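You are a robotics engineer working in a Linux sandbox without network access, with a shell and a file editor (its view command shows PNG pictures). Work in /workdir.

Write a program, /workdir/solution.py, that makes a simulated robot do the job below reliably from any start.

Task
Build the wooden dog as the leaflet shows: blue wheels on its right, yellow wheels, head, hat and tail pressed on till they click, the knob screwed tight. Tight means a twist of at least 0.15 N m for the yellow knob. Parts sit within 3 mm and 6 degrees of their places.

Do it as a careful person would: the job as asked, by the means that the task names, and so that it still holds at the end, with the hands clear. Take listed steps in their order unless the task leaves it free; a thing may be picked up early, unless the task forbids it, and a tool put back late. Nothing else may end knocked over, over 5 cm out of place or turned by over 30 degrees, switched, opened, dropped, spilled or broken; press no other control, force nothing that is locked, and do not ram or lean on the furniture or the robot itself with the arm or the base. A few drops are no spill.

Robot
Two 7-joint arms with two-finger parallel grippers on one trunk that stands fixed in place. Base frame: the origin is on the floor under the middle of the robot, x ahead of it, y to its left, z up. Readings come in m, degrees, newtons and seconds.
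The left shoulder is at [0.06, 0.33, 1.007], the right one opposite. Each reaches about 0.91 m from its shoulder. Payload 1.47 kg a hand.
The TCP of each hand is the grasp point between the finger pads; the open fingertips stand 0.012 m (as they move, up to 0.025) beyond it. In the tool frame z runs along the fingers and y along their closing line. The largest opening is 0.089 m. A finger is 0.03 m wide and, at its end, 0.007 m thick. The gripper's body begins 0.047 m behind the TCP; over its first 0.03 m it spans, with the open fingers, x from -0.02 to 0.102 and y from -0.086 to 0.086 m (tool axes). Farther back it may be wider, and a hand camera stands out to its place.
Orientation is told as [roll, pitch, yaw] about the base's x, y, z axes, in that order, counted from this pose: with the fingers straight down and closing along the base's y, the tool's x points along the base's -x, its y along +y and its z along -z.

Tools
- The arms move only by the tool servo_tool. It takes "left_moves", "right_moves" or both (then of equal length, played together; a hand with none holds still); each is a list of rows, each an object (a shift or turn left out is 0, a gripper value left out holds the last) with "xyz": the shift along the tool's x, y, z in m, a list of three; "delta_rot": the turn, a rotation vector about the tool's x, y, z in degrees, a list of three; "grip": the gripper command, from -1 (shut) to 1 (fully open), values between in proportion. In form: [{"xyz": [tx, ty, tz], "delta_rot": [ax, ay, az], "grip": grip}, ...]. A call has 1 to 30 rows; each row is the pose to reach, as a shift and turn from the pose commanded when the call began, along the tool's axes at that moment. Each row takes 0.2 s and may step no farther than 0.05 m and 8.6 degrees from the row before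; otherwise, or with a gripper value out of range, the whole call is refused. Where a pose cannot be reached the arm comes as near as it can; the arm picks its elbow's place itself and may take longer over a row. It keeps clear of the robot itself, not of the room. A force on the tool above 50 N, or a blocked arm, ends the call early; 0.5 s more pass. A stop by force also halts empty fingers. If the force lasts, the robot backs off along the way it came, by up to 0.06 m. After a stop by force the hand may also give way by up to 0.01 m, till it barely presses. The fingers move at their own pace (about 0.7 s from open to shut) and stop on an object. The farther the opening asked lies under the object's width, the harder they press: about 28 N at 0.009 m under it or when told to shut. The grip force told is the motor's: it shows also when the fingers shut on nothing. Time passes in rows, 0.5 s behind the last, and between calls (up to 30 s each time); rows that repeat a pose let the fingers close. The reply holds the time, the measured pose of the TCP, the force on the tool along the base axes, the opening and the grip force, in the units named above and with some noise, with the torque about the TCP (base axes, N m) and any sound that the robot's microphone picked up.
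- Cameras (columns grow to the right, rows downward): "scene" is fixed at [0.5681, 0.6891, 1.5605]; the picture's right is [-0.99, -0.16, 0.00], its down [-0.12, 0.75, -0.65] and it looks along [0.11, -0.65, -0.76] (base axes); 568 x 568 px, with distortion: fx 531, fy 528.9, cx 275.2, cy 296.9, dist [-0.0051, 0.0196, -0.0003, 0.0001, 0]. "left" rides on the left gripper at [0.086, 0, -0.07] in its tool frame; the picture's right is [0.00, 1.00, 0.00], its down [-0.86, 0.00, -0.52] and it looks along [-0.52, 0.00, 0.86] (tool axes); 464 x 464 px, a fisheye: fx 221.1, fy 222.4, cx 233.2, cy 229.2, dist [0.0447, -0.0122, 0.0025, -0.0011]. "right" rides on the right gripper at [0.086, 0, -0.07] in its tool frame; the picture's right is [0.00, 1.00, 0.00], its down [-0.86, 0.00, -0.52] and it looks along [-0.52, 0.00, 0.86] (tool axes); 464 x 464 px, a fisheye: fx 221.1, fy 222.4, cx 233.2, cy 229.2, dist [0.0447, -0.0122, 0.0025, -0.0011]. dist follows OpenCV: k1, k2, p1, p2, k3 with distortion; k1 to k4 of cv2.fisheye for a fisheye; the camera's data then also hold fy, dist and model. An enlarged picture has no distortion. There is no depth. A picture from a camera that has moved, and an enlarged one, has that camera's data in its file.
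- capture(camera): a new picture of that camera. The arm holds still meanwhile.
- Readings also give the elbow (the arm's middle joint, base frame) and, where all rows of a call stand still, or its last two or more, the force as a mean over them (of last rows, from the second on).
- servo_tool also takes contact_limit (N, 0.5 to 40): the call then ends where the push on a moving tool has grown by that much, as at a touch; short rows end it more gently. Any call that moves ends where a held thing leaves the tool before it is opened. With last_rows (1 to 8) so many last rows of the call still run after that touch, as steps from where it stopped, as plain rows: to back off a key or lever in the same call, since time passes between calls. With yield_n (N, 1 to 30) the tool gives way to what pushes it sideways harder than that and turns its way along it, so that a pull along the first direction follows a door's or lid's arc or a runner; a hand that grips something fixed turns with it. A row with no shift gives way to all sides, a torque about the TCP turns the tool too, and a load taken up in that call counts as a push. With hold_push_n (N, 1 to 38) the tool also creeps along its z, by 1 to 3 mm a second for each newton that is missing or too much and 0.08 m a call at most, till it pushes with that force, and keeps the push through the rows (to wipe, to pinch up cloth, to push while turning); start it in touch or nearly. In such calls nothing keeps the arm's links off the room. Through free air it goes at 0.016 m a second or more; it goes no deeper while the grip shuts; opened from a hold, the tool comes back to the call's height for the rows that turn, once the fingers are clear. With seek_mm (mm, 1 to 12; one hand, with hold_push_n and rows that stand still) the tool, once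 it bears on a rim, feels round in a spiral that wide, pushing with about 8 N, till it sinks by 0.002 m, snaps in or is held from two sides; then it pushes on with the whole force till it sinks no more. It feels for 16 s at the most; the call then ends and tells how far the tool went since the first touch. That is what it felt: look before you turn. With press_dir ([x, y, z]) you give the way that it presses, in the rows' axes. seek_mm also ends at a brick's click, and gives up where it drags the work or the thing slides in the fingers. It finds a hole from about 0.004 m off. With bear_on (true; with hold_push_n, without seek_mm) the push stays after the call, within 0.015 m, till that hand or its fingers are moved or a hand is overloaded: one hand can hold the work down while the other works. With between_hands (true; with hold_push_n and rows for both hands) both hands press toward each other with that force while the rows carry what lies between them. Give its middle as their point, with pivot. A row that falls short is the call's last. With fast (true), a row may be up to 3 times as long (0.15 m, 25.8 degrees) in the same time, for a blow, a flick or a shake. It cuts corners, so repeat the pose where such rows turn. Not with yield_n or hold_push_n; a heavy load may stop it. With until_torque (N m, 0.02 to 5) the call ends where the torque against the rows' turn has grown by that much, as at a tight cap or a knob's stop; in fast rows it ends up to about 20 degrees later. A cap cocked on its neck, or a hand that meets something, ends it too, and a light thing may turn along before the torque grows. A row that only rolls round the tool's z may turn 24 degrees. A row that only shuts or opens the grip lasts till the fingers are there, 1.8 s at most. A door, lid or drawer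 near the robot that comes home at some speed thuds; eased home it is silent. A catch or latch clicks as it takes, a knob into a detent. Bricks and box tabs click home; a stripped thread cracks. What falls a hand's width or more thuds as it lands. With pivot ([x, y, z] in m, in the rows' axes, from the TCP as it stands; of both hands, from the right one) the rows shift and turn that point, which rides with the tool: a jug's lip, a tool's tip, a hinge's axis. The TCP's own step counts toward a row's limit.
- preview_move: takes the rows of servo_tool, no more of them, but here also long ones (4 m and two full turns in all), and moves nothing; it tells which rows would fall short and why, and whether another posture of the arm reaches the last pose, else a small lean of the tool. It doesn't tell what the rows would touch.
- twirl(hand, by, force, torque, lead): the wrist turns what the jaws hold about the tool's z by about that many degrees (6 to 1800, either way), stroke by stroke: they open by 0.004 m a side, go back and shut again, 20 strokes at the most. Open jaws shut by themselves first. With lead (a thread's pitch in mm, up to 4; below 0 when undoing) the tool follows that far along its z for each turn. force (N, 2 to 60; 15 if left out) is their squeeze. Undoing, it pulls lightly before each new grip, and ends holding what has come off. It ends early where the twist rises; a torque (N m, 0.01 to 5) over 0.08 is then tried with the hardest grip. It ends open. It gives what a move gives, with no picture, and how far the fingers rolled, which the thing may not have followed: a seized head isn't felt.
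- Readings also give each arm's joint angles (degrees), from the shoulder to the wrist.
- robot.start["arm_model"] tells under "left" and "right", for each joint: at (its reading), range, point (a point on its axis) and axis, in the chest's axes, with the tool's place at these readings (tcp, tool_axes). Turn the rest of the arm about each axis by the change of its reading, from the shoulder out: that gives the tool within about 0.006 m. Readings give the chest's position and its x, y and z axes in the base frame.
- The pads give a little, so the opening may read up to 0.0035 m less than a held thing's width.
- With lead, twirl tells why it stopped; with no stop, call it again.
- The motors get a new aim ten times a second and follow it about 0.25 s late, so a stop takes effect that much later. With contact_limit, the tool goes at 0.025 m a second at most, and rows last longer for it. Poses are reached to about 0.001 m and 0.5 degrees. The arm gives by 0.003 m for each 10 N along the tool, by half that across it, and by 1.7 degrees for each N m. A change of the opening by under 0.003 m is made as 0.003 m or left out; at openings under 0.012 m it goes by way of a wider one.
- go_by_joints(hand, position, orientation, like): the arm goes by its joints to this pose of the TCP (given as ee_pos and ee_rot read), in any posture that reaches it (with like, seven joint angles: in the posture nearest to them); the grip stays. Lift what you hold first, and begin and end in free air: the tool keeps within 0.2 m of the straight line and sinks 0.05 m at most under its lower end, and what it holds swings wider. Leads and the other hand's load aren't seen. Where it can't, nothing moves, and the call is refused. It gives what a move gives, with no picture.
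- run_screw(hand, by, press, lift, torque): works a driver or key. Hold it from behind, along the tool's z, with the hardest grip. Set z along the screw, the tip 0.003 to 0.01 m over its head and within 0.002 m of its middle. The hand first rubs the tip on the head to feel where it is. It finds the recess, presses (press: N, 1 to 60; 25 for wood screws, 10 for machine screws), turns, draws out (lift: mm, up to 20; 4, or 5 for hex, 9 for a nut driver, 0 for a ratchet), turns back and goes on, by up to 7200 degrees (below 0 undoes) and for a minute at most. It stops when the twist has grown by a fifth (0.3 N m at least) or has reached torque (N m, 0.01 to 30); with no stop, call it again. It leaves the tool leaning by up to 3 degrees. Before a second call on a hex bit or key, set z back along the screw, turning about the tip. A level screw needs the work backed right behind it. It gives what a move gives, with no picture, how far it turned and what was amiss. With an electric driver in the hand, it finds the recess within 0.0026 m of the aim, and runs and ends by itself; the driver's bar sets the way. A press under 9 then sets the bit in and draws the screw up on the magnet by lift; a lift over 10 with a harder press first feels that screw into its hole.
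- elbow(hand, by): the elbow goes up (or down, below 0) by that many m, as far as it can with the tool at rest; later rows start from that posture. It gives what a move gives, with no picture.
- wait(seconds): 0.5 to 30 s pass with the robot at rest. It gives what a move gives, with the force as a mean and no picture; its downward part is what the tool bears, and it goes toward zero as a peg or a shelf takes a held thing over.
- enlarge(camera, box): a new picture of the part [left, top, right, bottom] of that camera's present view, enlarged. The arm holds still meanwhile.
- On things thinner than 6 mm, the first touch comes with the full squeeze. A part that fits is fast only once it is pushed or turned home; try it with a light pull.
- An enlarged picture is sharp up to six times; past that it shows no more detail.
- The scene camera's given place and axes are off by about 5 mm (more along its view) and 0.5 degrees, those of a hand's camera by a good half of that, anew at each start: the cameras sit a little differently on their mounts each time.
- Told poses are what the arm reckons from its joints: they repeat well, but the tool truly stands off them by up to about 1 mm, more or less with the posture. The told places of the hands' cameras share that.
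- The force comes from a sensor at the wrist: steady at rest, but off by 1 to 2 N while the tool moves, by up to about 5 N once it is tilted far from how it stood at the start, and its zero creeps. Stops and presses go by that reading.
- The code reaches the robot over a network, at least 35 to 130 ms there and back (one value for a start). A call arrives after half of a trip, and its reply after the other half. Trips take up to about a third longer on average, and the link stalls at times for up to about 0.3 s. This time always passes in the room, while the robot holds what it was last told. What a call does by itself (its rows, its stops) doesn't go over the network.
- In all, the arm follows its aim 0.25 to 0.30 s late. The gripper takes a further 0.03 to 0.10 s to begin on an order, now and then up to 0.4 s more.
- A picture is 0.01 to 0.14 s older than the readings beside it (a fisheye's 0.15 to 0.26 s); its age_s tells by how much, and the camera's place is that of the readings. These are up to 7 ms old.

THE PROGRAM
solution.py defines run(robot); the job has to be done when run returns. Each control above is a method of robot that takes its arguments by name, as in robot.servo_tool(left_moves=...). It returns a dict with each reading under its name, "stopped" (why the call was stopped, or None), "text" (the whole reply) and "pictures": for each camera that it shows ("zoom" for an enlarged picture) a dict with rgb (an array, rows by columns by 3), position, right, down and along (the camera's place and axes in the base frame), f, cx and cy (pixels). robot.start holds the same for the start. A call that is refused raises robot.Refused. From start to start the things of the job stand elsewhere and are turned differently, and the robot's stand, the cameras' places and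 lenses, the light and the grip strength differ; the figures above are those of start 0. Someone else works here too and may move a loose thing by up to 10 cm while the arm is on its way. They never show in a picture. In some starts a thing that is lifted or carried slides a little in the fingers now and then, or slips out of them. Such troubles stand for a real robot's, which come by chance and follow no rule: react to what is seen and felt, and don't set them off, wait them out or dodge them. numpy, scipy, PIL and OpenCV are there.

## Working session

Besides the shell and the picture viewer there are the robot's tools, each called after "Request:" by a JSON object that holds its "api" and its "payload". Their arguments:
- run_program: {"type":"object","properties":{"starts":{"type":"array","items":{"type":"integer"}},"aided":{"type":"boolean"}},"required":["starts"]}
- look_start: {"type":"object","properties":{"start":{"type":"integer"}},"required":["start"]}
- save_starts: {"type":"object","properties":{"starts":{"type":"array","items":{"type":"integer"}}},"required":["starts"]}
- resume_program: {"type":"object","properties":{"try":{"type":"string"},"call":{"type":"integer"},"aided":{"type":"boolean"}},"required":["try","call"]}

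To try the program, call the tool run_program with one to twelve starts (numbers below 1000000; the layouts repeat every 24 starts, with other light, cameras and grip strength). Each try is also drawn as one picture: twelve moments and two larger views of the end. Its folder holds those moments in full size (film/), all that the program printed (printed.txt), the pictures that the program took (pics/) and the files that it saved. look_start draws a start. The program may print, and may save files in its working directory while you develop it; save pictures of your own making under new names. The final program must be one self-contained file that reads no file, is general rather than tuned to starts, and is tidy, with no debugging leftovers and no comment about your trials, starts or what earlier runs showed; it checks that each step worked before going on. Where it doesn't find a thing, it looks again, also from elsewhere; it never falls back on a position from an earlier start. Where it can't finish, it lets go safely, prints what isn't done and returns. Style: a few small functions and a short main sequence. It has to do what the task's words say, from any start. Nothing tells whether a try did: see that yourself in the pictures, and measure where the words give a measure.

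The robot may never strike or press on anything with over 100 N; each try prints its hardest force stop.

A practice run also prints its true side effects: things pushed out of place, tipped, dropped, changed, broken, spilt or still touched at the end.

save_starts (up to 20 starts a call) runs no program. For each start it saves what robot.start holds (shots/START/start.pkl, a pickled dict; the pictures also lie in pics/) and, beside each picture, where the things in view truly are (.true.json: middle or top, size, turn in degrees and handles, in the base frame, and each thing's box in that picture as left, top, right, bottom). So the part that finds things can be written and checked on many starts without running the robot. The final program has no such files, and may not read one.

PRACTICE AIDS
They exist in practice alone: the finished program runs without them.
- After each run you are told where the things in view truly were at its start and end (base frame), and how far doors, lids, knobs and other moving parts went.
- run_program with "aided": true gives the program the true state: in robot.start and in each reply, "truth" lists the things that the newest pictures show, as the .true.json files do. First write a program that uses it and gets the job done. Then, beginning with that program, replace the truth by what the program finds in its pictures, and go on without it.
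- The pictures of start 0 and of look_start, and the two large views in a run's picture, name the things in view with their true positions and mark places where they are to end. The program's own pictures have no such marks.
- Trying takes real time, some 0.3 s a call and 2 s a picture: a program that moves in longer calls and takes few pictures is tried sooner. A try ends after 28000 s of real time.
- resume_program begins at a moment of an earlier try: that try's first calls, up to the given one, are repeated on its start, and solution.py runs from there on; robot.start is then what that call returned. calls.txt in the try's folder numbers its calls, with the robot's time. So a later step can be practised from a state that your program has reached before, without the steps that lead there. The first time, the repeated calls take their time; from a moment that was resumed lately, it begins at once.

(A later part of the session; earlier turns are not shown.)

```bash
cd /workdir && cat src/d_arm.py src/e_bench.py src/f_search.py; cat dev/mk.py dev/trace.py
```

```text
# ---------------------------------------------------------------- the arms

OPEN, SLACK = 88.9, 12


def finger_reach(opening):
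    """How far the fingertips stand beyond the TCP."""
    return np.sqrt(55 ** 2 - (opening / 2 - 9) ** 2) - 30


def hand_boxes(narrow, wide):
    """The room that the hand takes up, in tool axes, while its fingers go from one opening to the other."""
    tip, inner, outer = finger_reach(narrow), narrow / 2, wide / 2
    finger = [((-15.5, inner, tip - 12), (15.5, outer + 7.5, tip)), ((-15.5, inner, tip - 42), (15.5, outer + 13, tip - 12)),
              ((-15, inner, tip - 58), (15, outer + 28, tip - 42)), ((-15, inner, -95), (15, outer + 48, tip - 58))]
    mirrored = [(np.multiply(low, (1, -1, 1)), np.multiply(high, (1, -1, 1))) for low, high in finger]
    return finger + mirrored + [((-24, -51, -82), (32, 51, -45)), ((-57, -45, -135), (40, 45, -82)),
                                ((40, -16, -100), (114, 16, -64)), ((-45, -45, -260), (45, 45, -135))]


def box_points(low, high, spacing=14):
    ticks = [np.linspace(a, b, int(abs(b - a) / spacing) + 2) for a, b in zip(low, high)]
    grid = np.stack(np.meshgrid(*ticks), -1).reshape(-1, 3)
    return grid[((grid == low) | (grid == high)).any(1)]


def hand_points(narrow, wide):
    return np.concatenate([box_points(low, high, 6 if high[2] > -25 else 14) for low, high in hand_boxes(narrow, wide)])


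class Arm:
    def __init__(self, robot, side):
        self.robot, self.side, self.reading = robot, side, robot.start
        self.held, self.hold, self.clicked, self.shunned = None, HERE, False, []
        model, chest = robot.start["arm_model"][side], np.array(robot.start["chest position"])
        self.at, self.range = np.radians(model["at"]), np.radians(model["range"])
        self.points, self.axes = 1000 * (model["point"] + chest), np.array(model["axis"])
        self.tool = shift(*1000 * (model["tcp"] + chest))
        self.tool[:3, :3] = Rotation.from_matrix(np.transpose(model["tool_axes"])).as_matrix()
        self.shoulder, self.sign = self.points[1], np.sign(self.points[1, 1])
        self.lens = robot.start["pictures"][side]
        camera = shift(*1000 * np.array(self.lens["position"]))
        camera[:3, :3] = Rotation.from_matrix(np.transpose([self.lens[axis] for axis in ("right", "down", "along")])).as_matrix()
        self.mount = inv(self.pose) @ camera

    def __getitem__(self, name):
        return np.array(self.reading[f"{self.side}_{name}"])

    @property
    def pose(self):
        pose = shift(*1000 * self["ee_pos"])
        pose[:3, :3] = Rotation.from_euler("xyz", self["ee_rot"], degrees=True).as_matrix()
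        return pose @ DOWN

    @property
    def opening(self):
        return 1000 * float(self["opening"])

    def forward(self, q):
        """For rows of joint angles: the tool's axes and place, and each joint's point and axis."""
        R, t, points, axes = np.tile(np.eye(3), (len(q), 1, 1)), np.zeros((len(q), 3)), [], []
        for j in range(7):
            points.append(R @ self.points[j] + t)
            axes.append(R @ self.axes[j])
            R = R @ Rotation.from_rotvec(np.outer(q[:, j] - self.at[j], self.axes[j])).as_matrix()
            t = points[-1] - R @ self.points[j]
        return R @ self.tool[:3, :3], R @ self.tool[:3, 3] + t, np.stack(points, 1), np.stack(axes, 1)

    def posture(self, pose):
        """Easy joint angles (radians) for a pose of the tool, or None."""
        q = np.radians([[0, 20, 0, 90, 0, 60, 0], [-40, 40, 50, 90, -45, 60, 0], [40, 40, -50, 90, 45, 60, 0],
                        [0, 30, 0, 100, 0, -45, 0]])
        wrist = pose[:3, 3] - 247 * pose[:3, 2] - self.shoulder
        q[:, 0] += np.arctan2(wrist[1], wrist[0])
        q[:, [0, 2, 4]] *= np.sign(self.axes[0][2])
        R, t, points, axes = self.forward(q)
        twist = Rotation.from_matrix(pose[:3, :3] @ R.transpose(0, 2, 1)).as_quat()
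        q[:, 6] += 2 * np.arctan2((twist[:, :3] * axes[:, 6]).sum(1), twist[:, 3])
        for _ in range(25):
            R, t, points, axes = self.forward(q)
            miss = np.hstack([pose[:3, 3] - t, 200 * Rotation.from_matrix(pose[:3, :3] @ R.transpose(0, 2, 1)).as_rotvec()])
            J = np.concatenate([np.cross(axes, t[:, None] - points), 200 * axes], 2)
            JJ = J.transpose(0, 2, 1) @ J
            change = (J @ np.linalg.solve(JJ + 200 * np.eye(6), miss[..., None]))[..., 0]
            q = q + change / np.maximum(1, 2 * np.abs(change).max(1, keepdims=True))
        q = (q + np.pi) % (2 * np.pi) - np.pi
        room = np.degrees(np.minimum(q - self.range[:, 0], self.range[:, 1] - q).min(1))
        cost = 3 / np.maximum(room, 1) + 20 / np.sqrt(np.abs(np.linalg.eigvalsh(JJ)[:, 0]) + 1) - points[:, 3, 2] / 500
        cost[(norm(miss, axis=1) > 0.5) | (room < 5)] = np.inf
        return q[cost.argmin()] if np.isfinite(cost.min()) else None

    def strain(self, poses):
        """A rough cost of poses of the tool: stretched out, leaning far over, with the wrist wound up, or where a mishap was."""
        wrist = poses[..., :3, 3] - 247 * poses[..., :3, 2] - self.shoulder
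        length = norm(wrist, axis=-1)
        ahead = (wrist * poses[..., :3, 2]).sum(-1) / length
        spare = 645 + 76 * np.sqrt(1 - ahead ** 2) - length
        cost = 20 / np.maximum(spare, 1) + 0.15 * (1 - (wrist * poses[..., :3, 0]).sum(-1) / length) ** 2
        cost += 2 * (1 + poses[..., 2, 2]) ** 2 + 4 * np.minimum(ahead, 0) ** 2
        for pose in self.shunned:
            cost += 1.5 * ((((poses - pose) * (1, 1, 1, 0.008)) ** 2).sum((-1, -2)) < 1)
        return np.where((spare > 12) & (length > 270) & (poses[..., 2, 2] < -0.35), cost, np.inf)

    def way(self, goal):
        """Poses along the straight line to the goal, turning the way round that the wrist allows."""
        def bearing(place):
            return np.degrees(np.arctan2(*(place - self.shoulder)[1::-1])) + 180

        def numbers(pose):
            lean = np.cross(pose[:3, 2], Z)
            lean *= np.degrees(np.arctan2(norm(lean), -pose[2, 2])) / (norm(lean) + 1e-12)
            yaw = apart(HERE, turn(-lean) @ pose @ DOWN)[5]
            return np.r_[pose[:3, 3], lean, (yaw - bearing(pose[:3, 3]) + 180) % 360 - 180]

        ends = numbers(self.pose), numbers(goal)
        count = int(np.abs((ends[1] - ends[0]) / (30, 30, 30, 12, 12, 12, 12)).max()) + 2
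        return np.array([nudge(n[:6]) @ turn(Z, n[6] + bearing(n[:3])) @ DOWN for n in np.linspace(*ends, count)])

    def note(self, reading):
        """Takes in a reply; what the hand holds rides along. Gives the reason of a stop."""
        self.reading = reading
        self.clicked |= any(line.startswith("heard") and ("snap" in line or "click" in line) for line in reading["text"].splitlines())
        if self.held:
            self.held.pose = self.pose @ inv(self.hold)
        return reading["stopped"]

    def rows(self, rows, **options):
        return self.note(self.robot.servo_tool(**{self.side + "_moves": rows}, **options))

    def follow(self, poses, pace=35, **options):
        """Takes the tool through the poses along straight lines and lets it rest. Gives the reason of a stop."""
        path = [self.pose]
        for pose in poses:
            start, step = path[-1], apart(path[-1], pose)
            count = int(max(norm(step[:3]) / pace, norm(step[3:]) / 7)) + 1
            path += [start @ nudge(step * (i + 1) / count) for i in range(count)]
        for first in range(0, len(path) - 1, 20):
            steps = [apart(path[first], pose) for pose in path[first + 1:first + 21]]
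            rows = [dict(xyz=list(step[:3] / 1000), delta_rot=list(step[3:])) for step in steps]
            if self.rows(rows + rows[-1:], **options):
                return self.reading["stopped"]

    def go(self, *poses, pace=35, within=0.5):
        """Like follow, through free air, and makes sure of the last pose."""
        for _ in range(4):
            if self.follow(poses, pace):
                raise Failed(f"the {self.side} arm was stopped: {self.reading['stopped']}")
            poses = poses[-1:]
            if self.miss(poses[0]) < within:
                return
        if self.miss(poses[0]) > within + 2:
            raise Failed(f"the {self.side} arm fell short")

    def miss(self, pose):
        return norm(apart(self.pose, pose) * (1, 1, 1, 1.5, 1.5, 1.5))

    def descend(self, by, pace=1.5, newtons=3):
        """Goes straight down till the tool touches something. Gives the reason of a stop."""
        return self.follow([shift(z=-by) @ self.pose], pace, contact_limit=newtons)

    def jump(self, pose):
        like = self.posture(pose)
        try:
            self.note(self.robot.go_by_joints(
                hand=self.side, position=list(pose[:3, 3] / 1000), **({} if like is None else dict(like=list(np.degrees(like)))),
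                orientation=list(Rotation.from_matrix((pose @ DOWN)[:3, :3]).as_euler("xyz", degrees=True))))
        except self.robot.Refused as refusal:
            raise Failed(f"the {self.side} arm found no way: {refusal}")

    def grip(self, opening):
        self.rows([dict(grip=float(np.clip(2 * opening / OPEN - 1, -1, 1)))] * 2)

    def push(self, newtons, rows=8, **options):
        """Pushes straight down with that force."""
        return self.rows([dict(xyz=[0, 0, 0])] * rows, hold_push_n=newtons, press_dir=list(-self.pose[2, :3]), **options)

    def placed(self):
        return [(block("hand", low, high), self.pose) for low, high in hand_boxes(self.opening - 1, self.opening + 3)[:9]]

    def picture(self, box):
        self.note(self.robot.wait(seconds=0.5))
        return Picture(self.robot.enlarge(camera=self.side, box=box)["pictures"]["zoom"], self.pose @ self.mount)

    def look(self, points):
        """A picture of the part of the fisheye's view that holds the points."""
        seen = carry(inv(self.pose @ self.mount), points)
        aside = norm(seen[:, :2], axis=1, keepdims=True) + 1e-9
        flat = np.clip(self.lens["f"] * np.arctan2(aside, seen[:, 2:]) * seen[:, :2] / aside, (-150, -210), (150, 110))
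        half = np.clip(np.ptp(flat, axis=0).max() / 2 + 8, 64, 150)
        middle = np.clip((flat.min(0) + flat.max(0)) / 2, half - 215, 215 - half) + (self.lens["cx"], self.lens["cy"])
        return self.picture(np.r_[middle.round() - round(half), middle.round() + round(half)].astype(int).tolist())

    def calibrate(self):
        """Finds the camera's true place on the hand from a picture of the open fingertips."""
        outline = (13.3, 12), (15.3, 10), (15.3, -25)
        tips = [Solid("black", [(end * x, side * (self.opening / 2 + y), z) for end in (-1, 1) for y in (1, 7.4) for x, z in outline])
                for side in (-1, 1)]
        rest = [(block("hand", (-20, side * 49, -60), (20, side * 70, -4)), self.pose) for side in (-1, 1)]
        rest.append((block("hand", (-20, -70, -80), (20, 70, -15)), self.pose))
        picture = self.look(carry(self.pose, np.array([(0, -64, 10), (0, 64, 10)])))
        pose, share = picture.fit(tips, self.pose, (5, 5, 5, 0.01, 0.01, 0.01), rest, reaches=(12, 28, 48))
        if share > 0.62:
            self.mount = inv(pose) @ picture.pose
        return share > 0.62


# ---------------------------------------------------------------- the bench

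TABLE, TRAY_FLOOR, TRAY_RIM, TRAY_HALF = 705, 710, 719, np.array([135, 150])
CORNER, SIZE = np.array([250, -850]), (1700, 900)


def cells(points):
    """The row and the column of points in the bench's maps, which have a cell for each square mm."""
    at = np.rint(points[..., :2] - CORNER).astype(np.int32)
    return np.clip(at[..., 1], 0, SIZE[0] - 1), np.clip(at[..., 0], 0, SIZE[1] - 1)


def covered(points):
    mask = np.zeros(SIZE, np.uint8)
    cv2.fillConvexPoly(mask, cv2.convexHull(np.stack(cells(points)[::-1], 1)), 1)
    return mask > 0


def tray_corners(tray, inset=0):
    return carry(tray, np.array([(x, y, 0) for x in (-1, 1) for y in (-1, 1)]) * np.r_[TRAY_HALF - inset, 0])


class Bench:
    """The trays and the things on the table, and where they leave room."""

    def __init__(self, trays):
        self.trays, self.things, self.ground = trays, [], np.full(SIZE, TABLE, np.float32)
        for tray in trays:
            self.ground[covered(tray_corners(tray))] = TRAY_RIM
            self.ground[covered(tray_corners(tray, 6))] = TRAY_FLOOR
        corners = np.concatenate([tray_corners(tray) for tray in trays])
        self.usable = covered(np.r_[corners, corners + (-15, 215, 0)])
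        self.back, self.middle = corners[:, 0].max(), corners[:, :2].mean(0)

    def among_parts(self, place, beyond):
        return self.back - 370 < place[0] < self.back + beyond

    def heights(self, without=()):
        """The height of the bench's top, with a wall for the toys and the leaflet that stand behind the parts."""
        behind = np.arange(SIZE[1]) + CORNER[0] - max([self.back] + [thing.middle()[0] + 40 for thing in self.things])
        heights = np.maximum(self.ground, TABLE + np.float32(np.interp(behind, (8, 10, 40, 110), (0, 65, 75, 280))))
        for thing in self.things:
            for solid, pose in thing.placed() if thing not in without else ():
                points = carry(pose, solid.points)
                under = covered(points)
                heights[under] = np.maximum(heights[under], points[:, 2].max())
        return heights

    def widened(self, margins, without=()):
        heights = self.heights(without)
        return np.dstack([cv2.dilate(heights, cv2.getStructuringElement(cv2.MORPH_ELLIPSE, (2 * m + 1,) * 2)) for m in margins])

    def settle(self, thing, pose):
        """The pose, moved up or down till the thing rests on the table or the tray under its middle."""
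        points = thing.points(pose)
        floor = TRAY_FLOOR if np.median(self.ground[cells(points)]) > TABLE else TABLE
        return shift(z=floor - points[:, 2].min()) @ pose

    def sites(self, half, wish, without=()):
        """Frames on a flat floor with a free rectangle of that half size round them, and their costs."""
        blocked = (self.heights(without) > TRAY_FLOOR) | ~self.usable
        room = cv2.distanceTransform(np.uint8(~blocked), cv2.DIST_L2, 5)
        places = np.array([(x, y, 0) for x in range(380, 840, 8) for y in range(-560, 761, 8)], float)
        places = places[room[cells(places)] > min(half)]
        places[:, 2] = self.ground[cells(places)]
        patch, frames, costs = box_points((-half[0], -half[1], 0), (*half, 0), 8)[::2], [], []
        for yaw in range(0, 360, 15 if half[0] != half[1] else 30):
            spare = room[cells(places[:, None] + carry(turn(Z, yaw), patch))].min(1)
            cost = np.where(spare > 4, 10 / (spare + 0.1) + norm(places[:, :2] - wish, axis=1) / 150, np.inf)
            while np.isfinite(cost).any():
                frames.append(shift(*places[cost.argmin()]) @ turn(Z, yaw))
                costs.append(cost.min())
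                cost[norm(places - frames[-1][:3, 3], axis=1) < 70] = np.inf
        if not frames:
            raise Failed("there is no room on the bench")
        best = np.argsort(costs)[:120]
        return np.array(frames)[best], np.array(costs)[best]


def lifts(heights, poses, points):
    """How far each pose would have to rise for its points to clear each map of heights."""
    result = np.empty((len(poses), heights.shape[2]))
    for i in range(0, len(poses), 200):
        some = poses[i:i + 200].astype(np.float32)
        cloud = points.astype(np.float32) @ some[:, :3, :3].transpose(0, 2, 1) + some[:, None, :3, 3]
        result[i:i + 200] = (heights[cells(cloud)] - cloud[..., 2:]).max(1)
    return result


@cache
def grips_of(pinch):
    """The poses of the tool in a part's frame that pinch it, with their widths and costs."""
    grips = []
    for frame, width, yaws, extra in PINCHES[pinch]:
        for tilt in (0, 15, -15, 30, -30, 45, -45, 60, -60, 68, -68, 95, -95, 135, -135):
            for aside, depth, cost in ((0, 11, 0), (0, 7.5, 0.1), (0, 4, 0.3), (0, 1, 1), (7, 4, 0.6), (-7, 4, 0.6), (10, 4, 1.2), (-10, 4, 1.2)):
                tool = turn(Y, tilt) @ DOWN @ shift(aside, 0, depth - finger_reach(width))
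                grips += [(frame @ turn(Z, yaw) @ tool, width, extra + cost + abs(tilt) / 100) for yaw in yaws]
    return [np.array(column) for column in zip(*grips)]


def transfers(arms, heights, pinch, stages):
    """The grips that suit a thing at each stage of some courses, their widths, and the cost for each arm, course and grip."""
    grips, widths, costs = grips_of(pinch)
    for stage in stages:
        poses = np.reshape(stage, (-1, 1, 4, 4)) @ grips
        costs = costs + np.array([arm.strain(poses) for arm in arms])
        poses = np.broadcast_to(poses, costs.shape[1:] + (4, 4))
        for width in set(widths):
            some = np.isfinite(costs).any(0) & (widths == width)
            unique, index = np.unique(poses[some].round(2) + 0.0, axis=0, return_inverse=True)
            touching = lifts(heights, unique, hand_points(width, width + SLACK)) > -1.5
            costs[:, some] += np.where(touching, (np.inf, 2, 0.7, 0.2), 0).sum(1)[index.ravel()]
        some = np.isfinite(costs).any((0, 1))
        grips, widths, costs = grips[some], widths[some], costs[..., some]
    return grips, widths, costs


# ---------------------------------------------------------------- finding things

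RESTING, HELD = (6, 6, 0.7, 0.3, 0.3, 6), (0.9, 0.4, 1.3, 0.8, 1.5, 0.8)


def find_trays(pictures):
    """Lays the pictures flat on the rims' plane and looks on each side for a rectangle of edges of a tray's size."""
    places = np.stack(np.meshgrid(np.arange(400.0, 920), np.arange(-700.0, 700), TRAY_RIM), -1).reshape(-1, 3)
    edges, weights = 0, 1e-6
    for picture in pictures:
        flat = sample(np.log(picture.rgb.sum(2) + 12), picture.pixels(places).reshape(1400, -1, 2))
        ridge = [np.clip(-cv2.Sobel(cv2.GaussianBlur(flat, (0, 0), 1.5), -1, *way), 0, 0.06) for way in ((2, 0), (0, 2))]
        weight = (picture.shows(places) * np.exp(-norm(places[:, :2] - picture.pose[:2, 3], axis=1) / 150)).reshape(1400, -1, 1)
        edges, weights = edges + weight * np.dstack(ridge), weights + weight
    edges, best = np.float32(edges / weights), {}
    for yaw in range(-20, 21):
        corners, sides = tray_corners(shift(190, 190) @ turn(Z, yaw), 2)[:, :2], np.zeros((2, 381, 381), np.uint8)
        for way, a, b in ((0, 0, 1), (0, 2, 3), (1, 0, 2), (1, 1, 3)):
            cv2.line(sides[way], np.int32(8 * corners[a]), np.int32(8 * corners[b]), 255, 2, cv2.LINE_AA, 3)
        match = cv2.matchTemplate(edges, np.float32(np.dstack(sides)), cv2.TM_CCORR)
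        for first in (0, 510):
            _, score, _, (x, y) = cv2.minMaxLoc(match[first:first + 510])
            best[first] = max(best.get(first, ()), (score, x + 590, y + first - 510, yaw))
    return [shift(x, y) @ turn(Z, yaw) for _, x, y, yaw in best.values()]


def guesses(picture, bench, thing, rest, likely):
    """Poses in which the thing, lying that way, would look like one of the picture's patches of its paints."""
    middle = shift(*-thing.solids[0].points.mean(0))
    for centre, size, area in picture.blobs(thing.paints):
        pose = bench.settle(thing, shift(*picture.ground(centre, TRAY_RIM)) @ rest @ middle)
        place = picture.ground(centre, (pose @ inv(middle))[2, 3])
        masks, drawn, _ = picture.sketch(thing.solids, pose)
        if likely(place) and area > 0.25 * masks[thing.solids[0].paint].sum():
            play = int(np.clip((size.max() - min(drawn.shape)) / 2 + 14, 8, 60))
            for yaw in range(0, 360, 12) if thing.kind in CORNERED or abs(rest[2, 2]) < 0.9 else [0]:
                cover, pose = picture.match(thing.solids, shift(*place) @ turn(Z, yaw) @ rest @ middle, play)
                yield cover, bench.settle(thing, pose), picture


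def search(pictures, bench, thing, likely, others=()):
    """The pose at a likely place that suits the pictures best, and how well it does, from 0 to 1."""
    def nearness(picture, pose):
        return (picture.shows(thing.points(pose)).mean() > 0.5) * np.exp(-norm(picture.pose[:2, 3] - pose[:2, 3]) / 150) + 1e-9

    def trial(odds, pose, picture):
        pose, share = picture.fit(thing.solids, pose, RESTING, others, reaches=(5, 12))
        covers = [(picture.match(thing.solids, pose, 2)[0], weight) for picture in pictures if (weight := nearness(picture, pose)) > 1e-9]
        cover = max(sum(cover * weight for cover, weight in covers), 0) / (sum(weight for _, weight in covers) + 1e-9)
        return odds * cover ** 0.6 * share ** 0.4, pose

    results, (usual, fallen) = [(0.0, thing.pose)], RESTS[thing.kind]
    if thing.pose is not HERE:
        results.append(trial(1, thing.pose, max(pictures, key=lambda picture: nearness(picture, thing.pose))))
    for rest, odds, count in [(rest, 1, 3) for rest in usual] + [(rest, 0.85, 2) for rest in fallen]:
        found, tried = [guess for picture in pictures for guess in guesses(picture, bench, thing, rest, likely)], []
        for _, pose, picture in sorted(found, key=lambda guess: -guess[0]):
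            if len(tried) < count and all(np.abs(apart(pose, other)).max() > 30 for other in tried):
                tried.append(pose)
                results.append(trial(odds, pose, picture))
    score, pose = max(results, key=lambda result: result[0])
    return pose, score
"""mk.py extra files... : builds solution.py from src + extras (+ tracing)"""
import sys,glob,json
args=sys.argv[1:]
s=''.join(open(f).read() for f in sorted(glob.glob('/workdir/src/[a-z]_*.py')))
for a in args:
    if a.startswith('truth='):
        n=a[6:]; seen={}
        for c in ('scene','left','right'):
            for t in json.load(open(f'/workdir/shots/{n}/pics/000_{c}.true.json'))['things']: seen[t['name'],tuple(t.get('centre',[]))]=t
        s+='\nTRUTH='+repr([{k:t[k] for k in ('name','centre','yaw','tilt')} for t in seen.values() if 'tilt' in t])+'\n'
    elif a.startswith('start='):
        import pickle,numpy as np
        st=pickle.load(open(f'/workdir/shots/{a[6:]}/start.pkl','rb'))
        plain=lambda v:{k:plain(x) for k,x in v.items() if k not in('rgb','text')} if isinstance(v,dict) else np.asarray(v).tolist()
        s+='\nSTART='+repr(plain(st))+'\n'
    elif a.startswith('resume='):
        import pickle
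        run,step,*end=a[7:].split(':'); st=pickle.load(open(f'/workdir/runs/{run}/s{int(step):02d}.pkl','rb')); print('call',st['n'],st['name'])
        if end: st['end']=int(end[0])
        s+='\nRESUME='+repr(st)+'\n'; args.append('start='+str(int(run.split('start')[1].split('_')[0])))
    else: s+=open(f'/workdir/dev/{a}.py').read()
open('/workdir/solution.py','w').write(s)


# ---- dev tracing
import pickle, time, traceback, re, base64
LOG = open('log.txt', 'w'); VIEWS = []
np.set_printoptions(precision=2, suppress=True, linewidth=200)
def log(*a): print(*a, file=LOG, flush=True)
class Traced:
    def __init__(self, robot): self.r, self.start, self.Refused, self.n, self.truth = robot, robot.start, robot.Refused, 0, {}
    def __getattr__(self, name):
        def call(**k):
            try: out = getattr(self.r, name)(**k)
            except self.Refused as e:
                log('      REFUSED', name, e); raise
            self.n += 1
            if 'truth' in out: self.truth = out['truth']
            side = k.get('hand') or ('left' if 'left_moves' in k else 'right' if 'right_moves' in k else None)
            odd = [l for l in out['text'].split('\n') if not l.startswith(('clock', 'left_', 'right_', 'chest', 'left joints', 'right joints'))]
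            opts = {a: b for a, b in k.items() if a not in ('left_moves', 'right_moves', 'hand', 'position', 'orientation', 'like', 'press_dir')}
            if side and (opts or odd or out['stopped'] or VERBOSE):
                log('     #%d t%.0f' % (self.n, out['clock']), name[:5], side[0], opts or '', 1000 * np.array(out[side + '_ee_pos']), 'F', out[side + '_wrist_force'], 'T', out[side + '_wrist_torque'],
                    'w%.1f g%.0f' % (1000 * out[side + '_opening'], out[side + '_grasp_force']), re.sub(r'; the commanded.*|stopped in row | \(.*? hand\)','',(out['stopped'] or '').replace('the force on the tool changed by as much as was asked','TOUCH'))[:120], ' | '.join(l for l in odd if not l.startswith('stopped'))[:300])
            return out
        return call
VERBOSE = False
_init, _fit = Picture.__init__, Picture.fit
def init(self, data, pose):
    _init(self, data, pose); self.view = dict(data={k: data[k] for k in ('rgb', 'f', 'cx', 'cy')}, pose=pose, fits=[]); self.id = len(VIEWS); VIEWS.append(self.id); self.save()
def save(self): pickle.dump(self.view, open('v%03d.pkl' % self.id, 'wb'))
def fit(self, solids, pose, spread, others=(), axes=HERE, **k):
    out = _fit(self, solids, pose, spread, others, axes, **k)
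    pack = lambda S: [(s.paint, s.points.astype(np.float32), p) for s, p in S]
    if len(self.view['fits']) < 12:
        self.view['fits'].append(dict(solids=pack([(s, HERE) for s in solids]), start=pose, spread=spread, others=pack(others), axes=axes, pose=out[0], share=out[1])); self.save()
    if not QUIET: log('    v%d fit' % self.id, solids[0].paint, len(solids), 'share %.2f' % out[1], 'at', out[0][:3, 3], 'moved', np.r_[axes[:3, :3].T @ (out[0][:3, 3] - pose[:3, 3]), axes[:3, :3].T @ pose[:3, :3] @ apart(pose, out[0])[3:]])
    return out
Picture.__init__, Picture.fit, Picture.save = init, fit, save
QUIET, JOINED, _search, _join, _attempt, _print, RESUME = False, [], search, join, attempt, print, None
def search(pictures, bench, thing, *a):
    global QUIET
    QUIET = True; pose, score = _search(pictures, bench, thing, *a); QUIET = False
    log('    v%d search' % pictures[0].id, thing.kind, '%.2f' % score, pose[:3, 3], 'up', pose[2, :3]); return pose, score
def join(shop, part, seat): JOINED.append((part.kind, seat)); _join(shop, part, seat)
def attempt(shop, step):
    i = [s for _, s in STEPS].index(step); robot = shop.arms[0].robot
    log('STEP', i, STEPS[i][0], 'call', robot.n)
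    if shop.bench:
        plain = lambda t: (t.kind, t.pose.tolist(), t in shop.bench.things)
        pickle.dump(dict(name=STEPS[i][0], step=i, n=robot.n, trays=np.array(shop.bench.trays).tolist(), dog=plain(shop.dog), joined=[(k, s.tolist()) for k, s in JOINED], loose=[plain(t) for t in shop.loose],
            mounts=[a.mount.tolist() for a in shop.arms], surveys=shop.surveys), open('s%02d.pkl' % i, 'wb'))
    def logged(shop):
        try: step(shop)
        except Failed as f: log('MISHAP', f); raise
    return _attempt(shop, logged)
def restore(robot):
    now, robot.start, robot.n = robot.start, START, RESUME['n']; shop = Workshop(robot)
    for arm, m in zip(shop.arms, RESUME['mounts']): arm.reading, arm.mount = now, np.array(m)
    shop.bench, shop.surveys = Bench([np.array(t) for t in RESUME['trays']]), RESUME['surveys']
    shop.dog = Thing('body', np.array(RESUME['dog'][1])); shop.loose = [Thing(k, np.array(p)) for k, p, _ in RESUME['loose']]
    for k, s in RESUME['joined']: shop.dog.add(k, np.array(s)); JOINED.append((k, np.array(s)))
    shop.bench.things = [shop.dog] + [t for t, l in zip(shop.loose, RESUME['loose']) if l[2]]
    return shop
def resumed(shop):
    for name, step in STEPS[RESUME['step']:RESUME.get('end')]:
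        if not attempt(shop, step): break
_run = run
def run(robot):
    try: resumed(restore(Traced(robot))) if RESUME else _run(Traced(robot))
    except Exception: log(traceback.format_exc()); print(traceback.format_exc()[-600:])
```

```bash
cd /workdir && python dev/mk.py trace && wc solution.py && python -c "import solution" && cp -r src src_021
```

```text
 1388  9114 73956 solution.py
```

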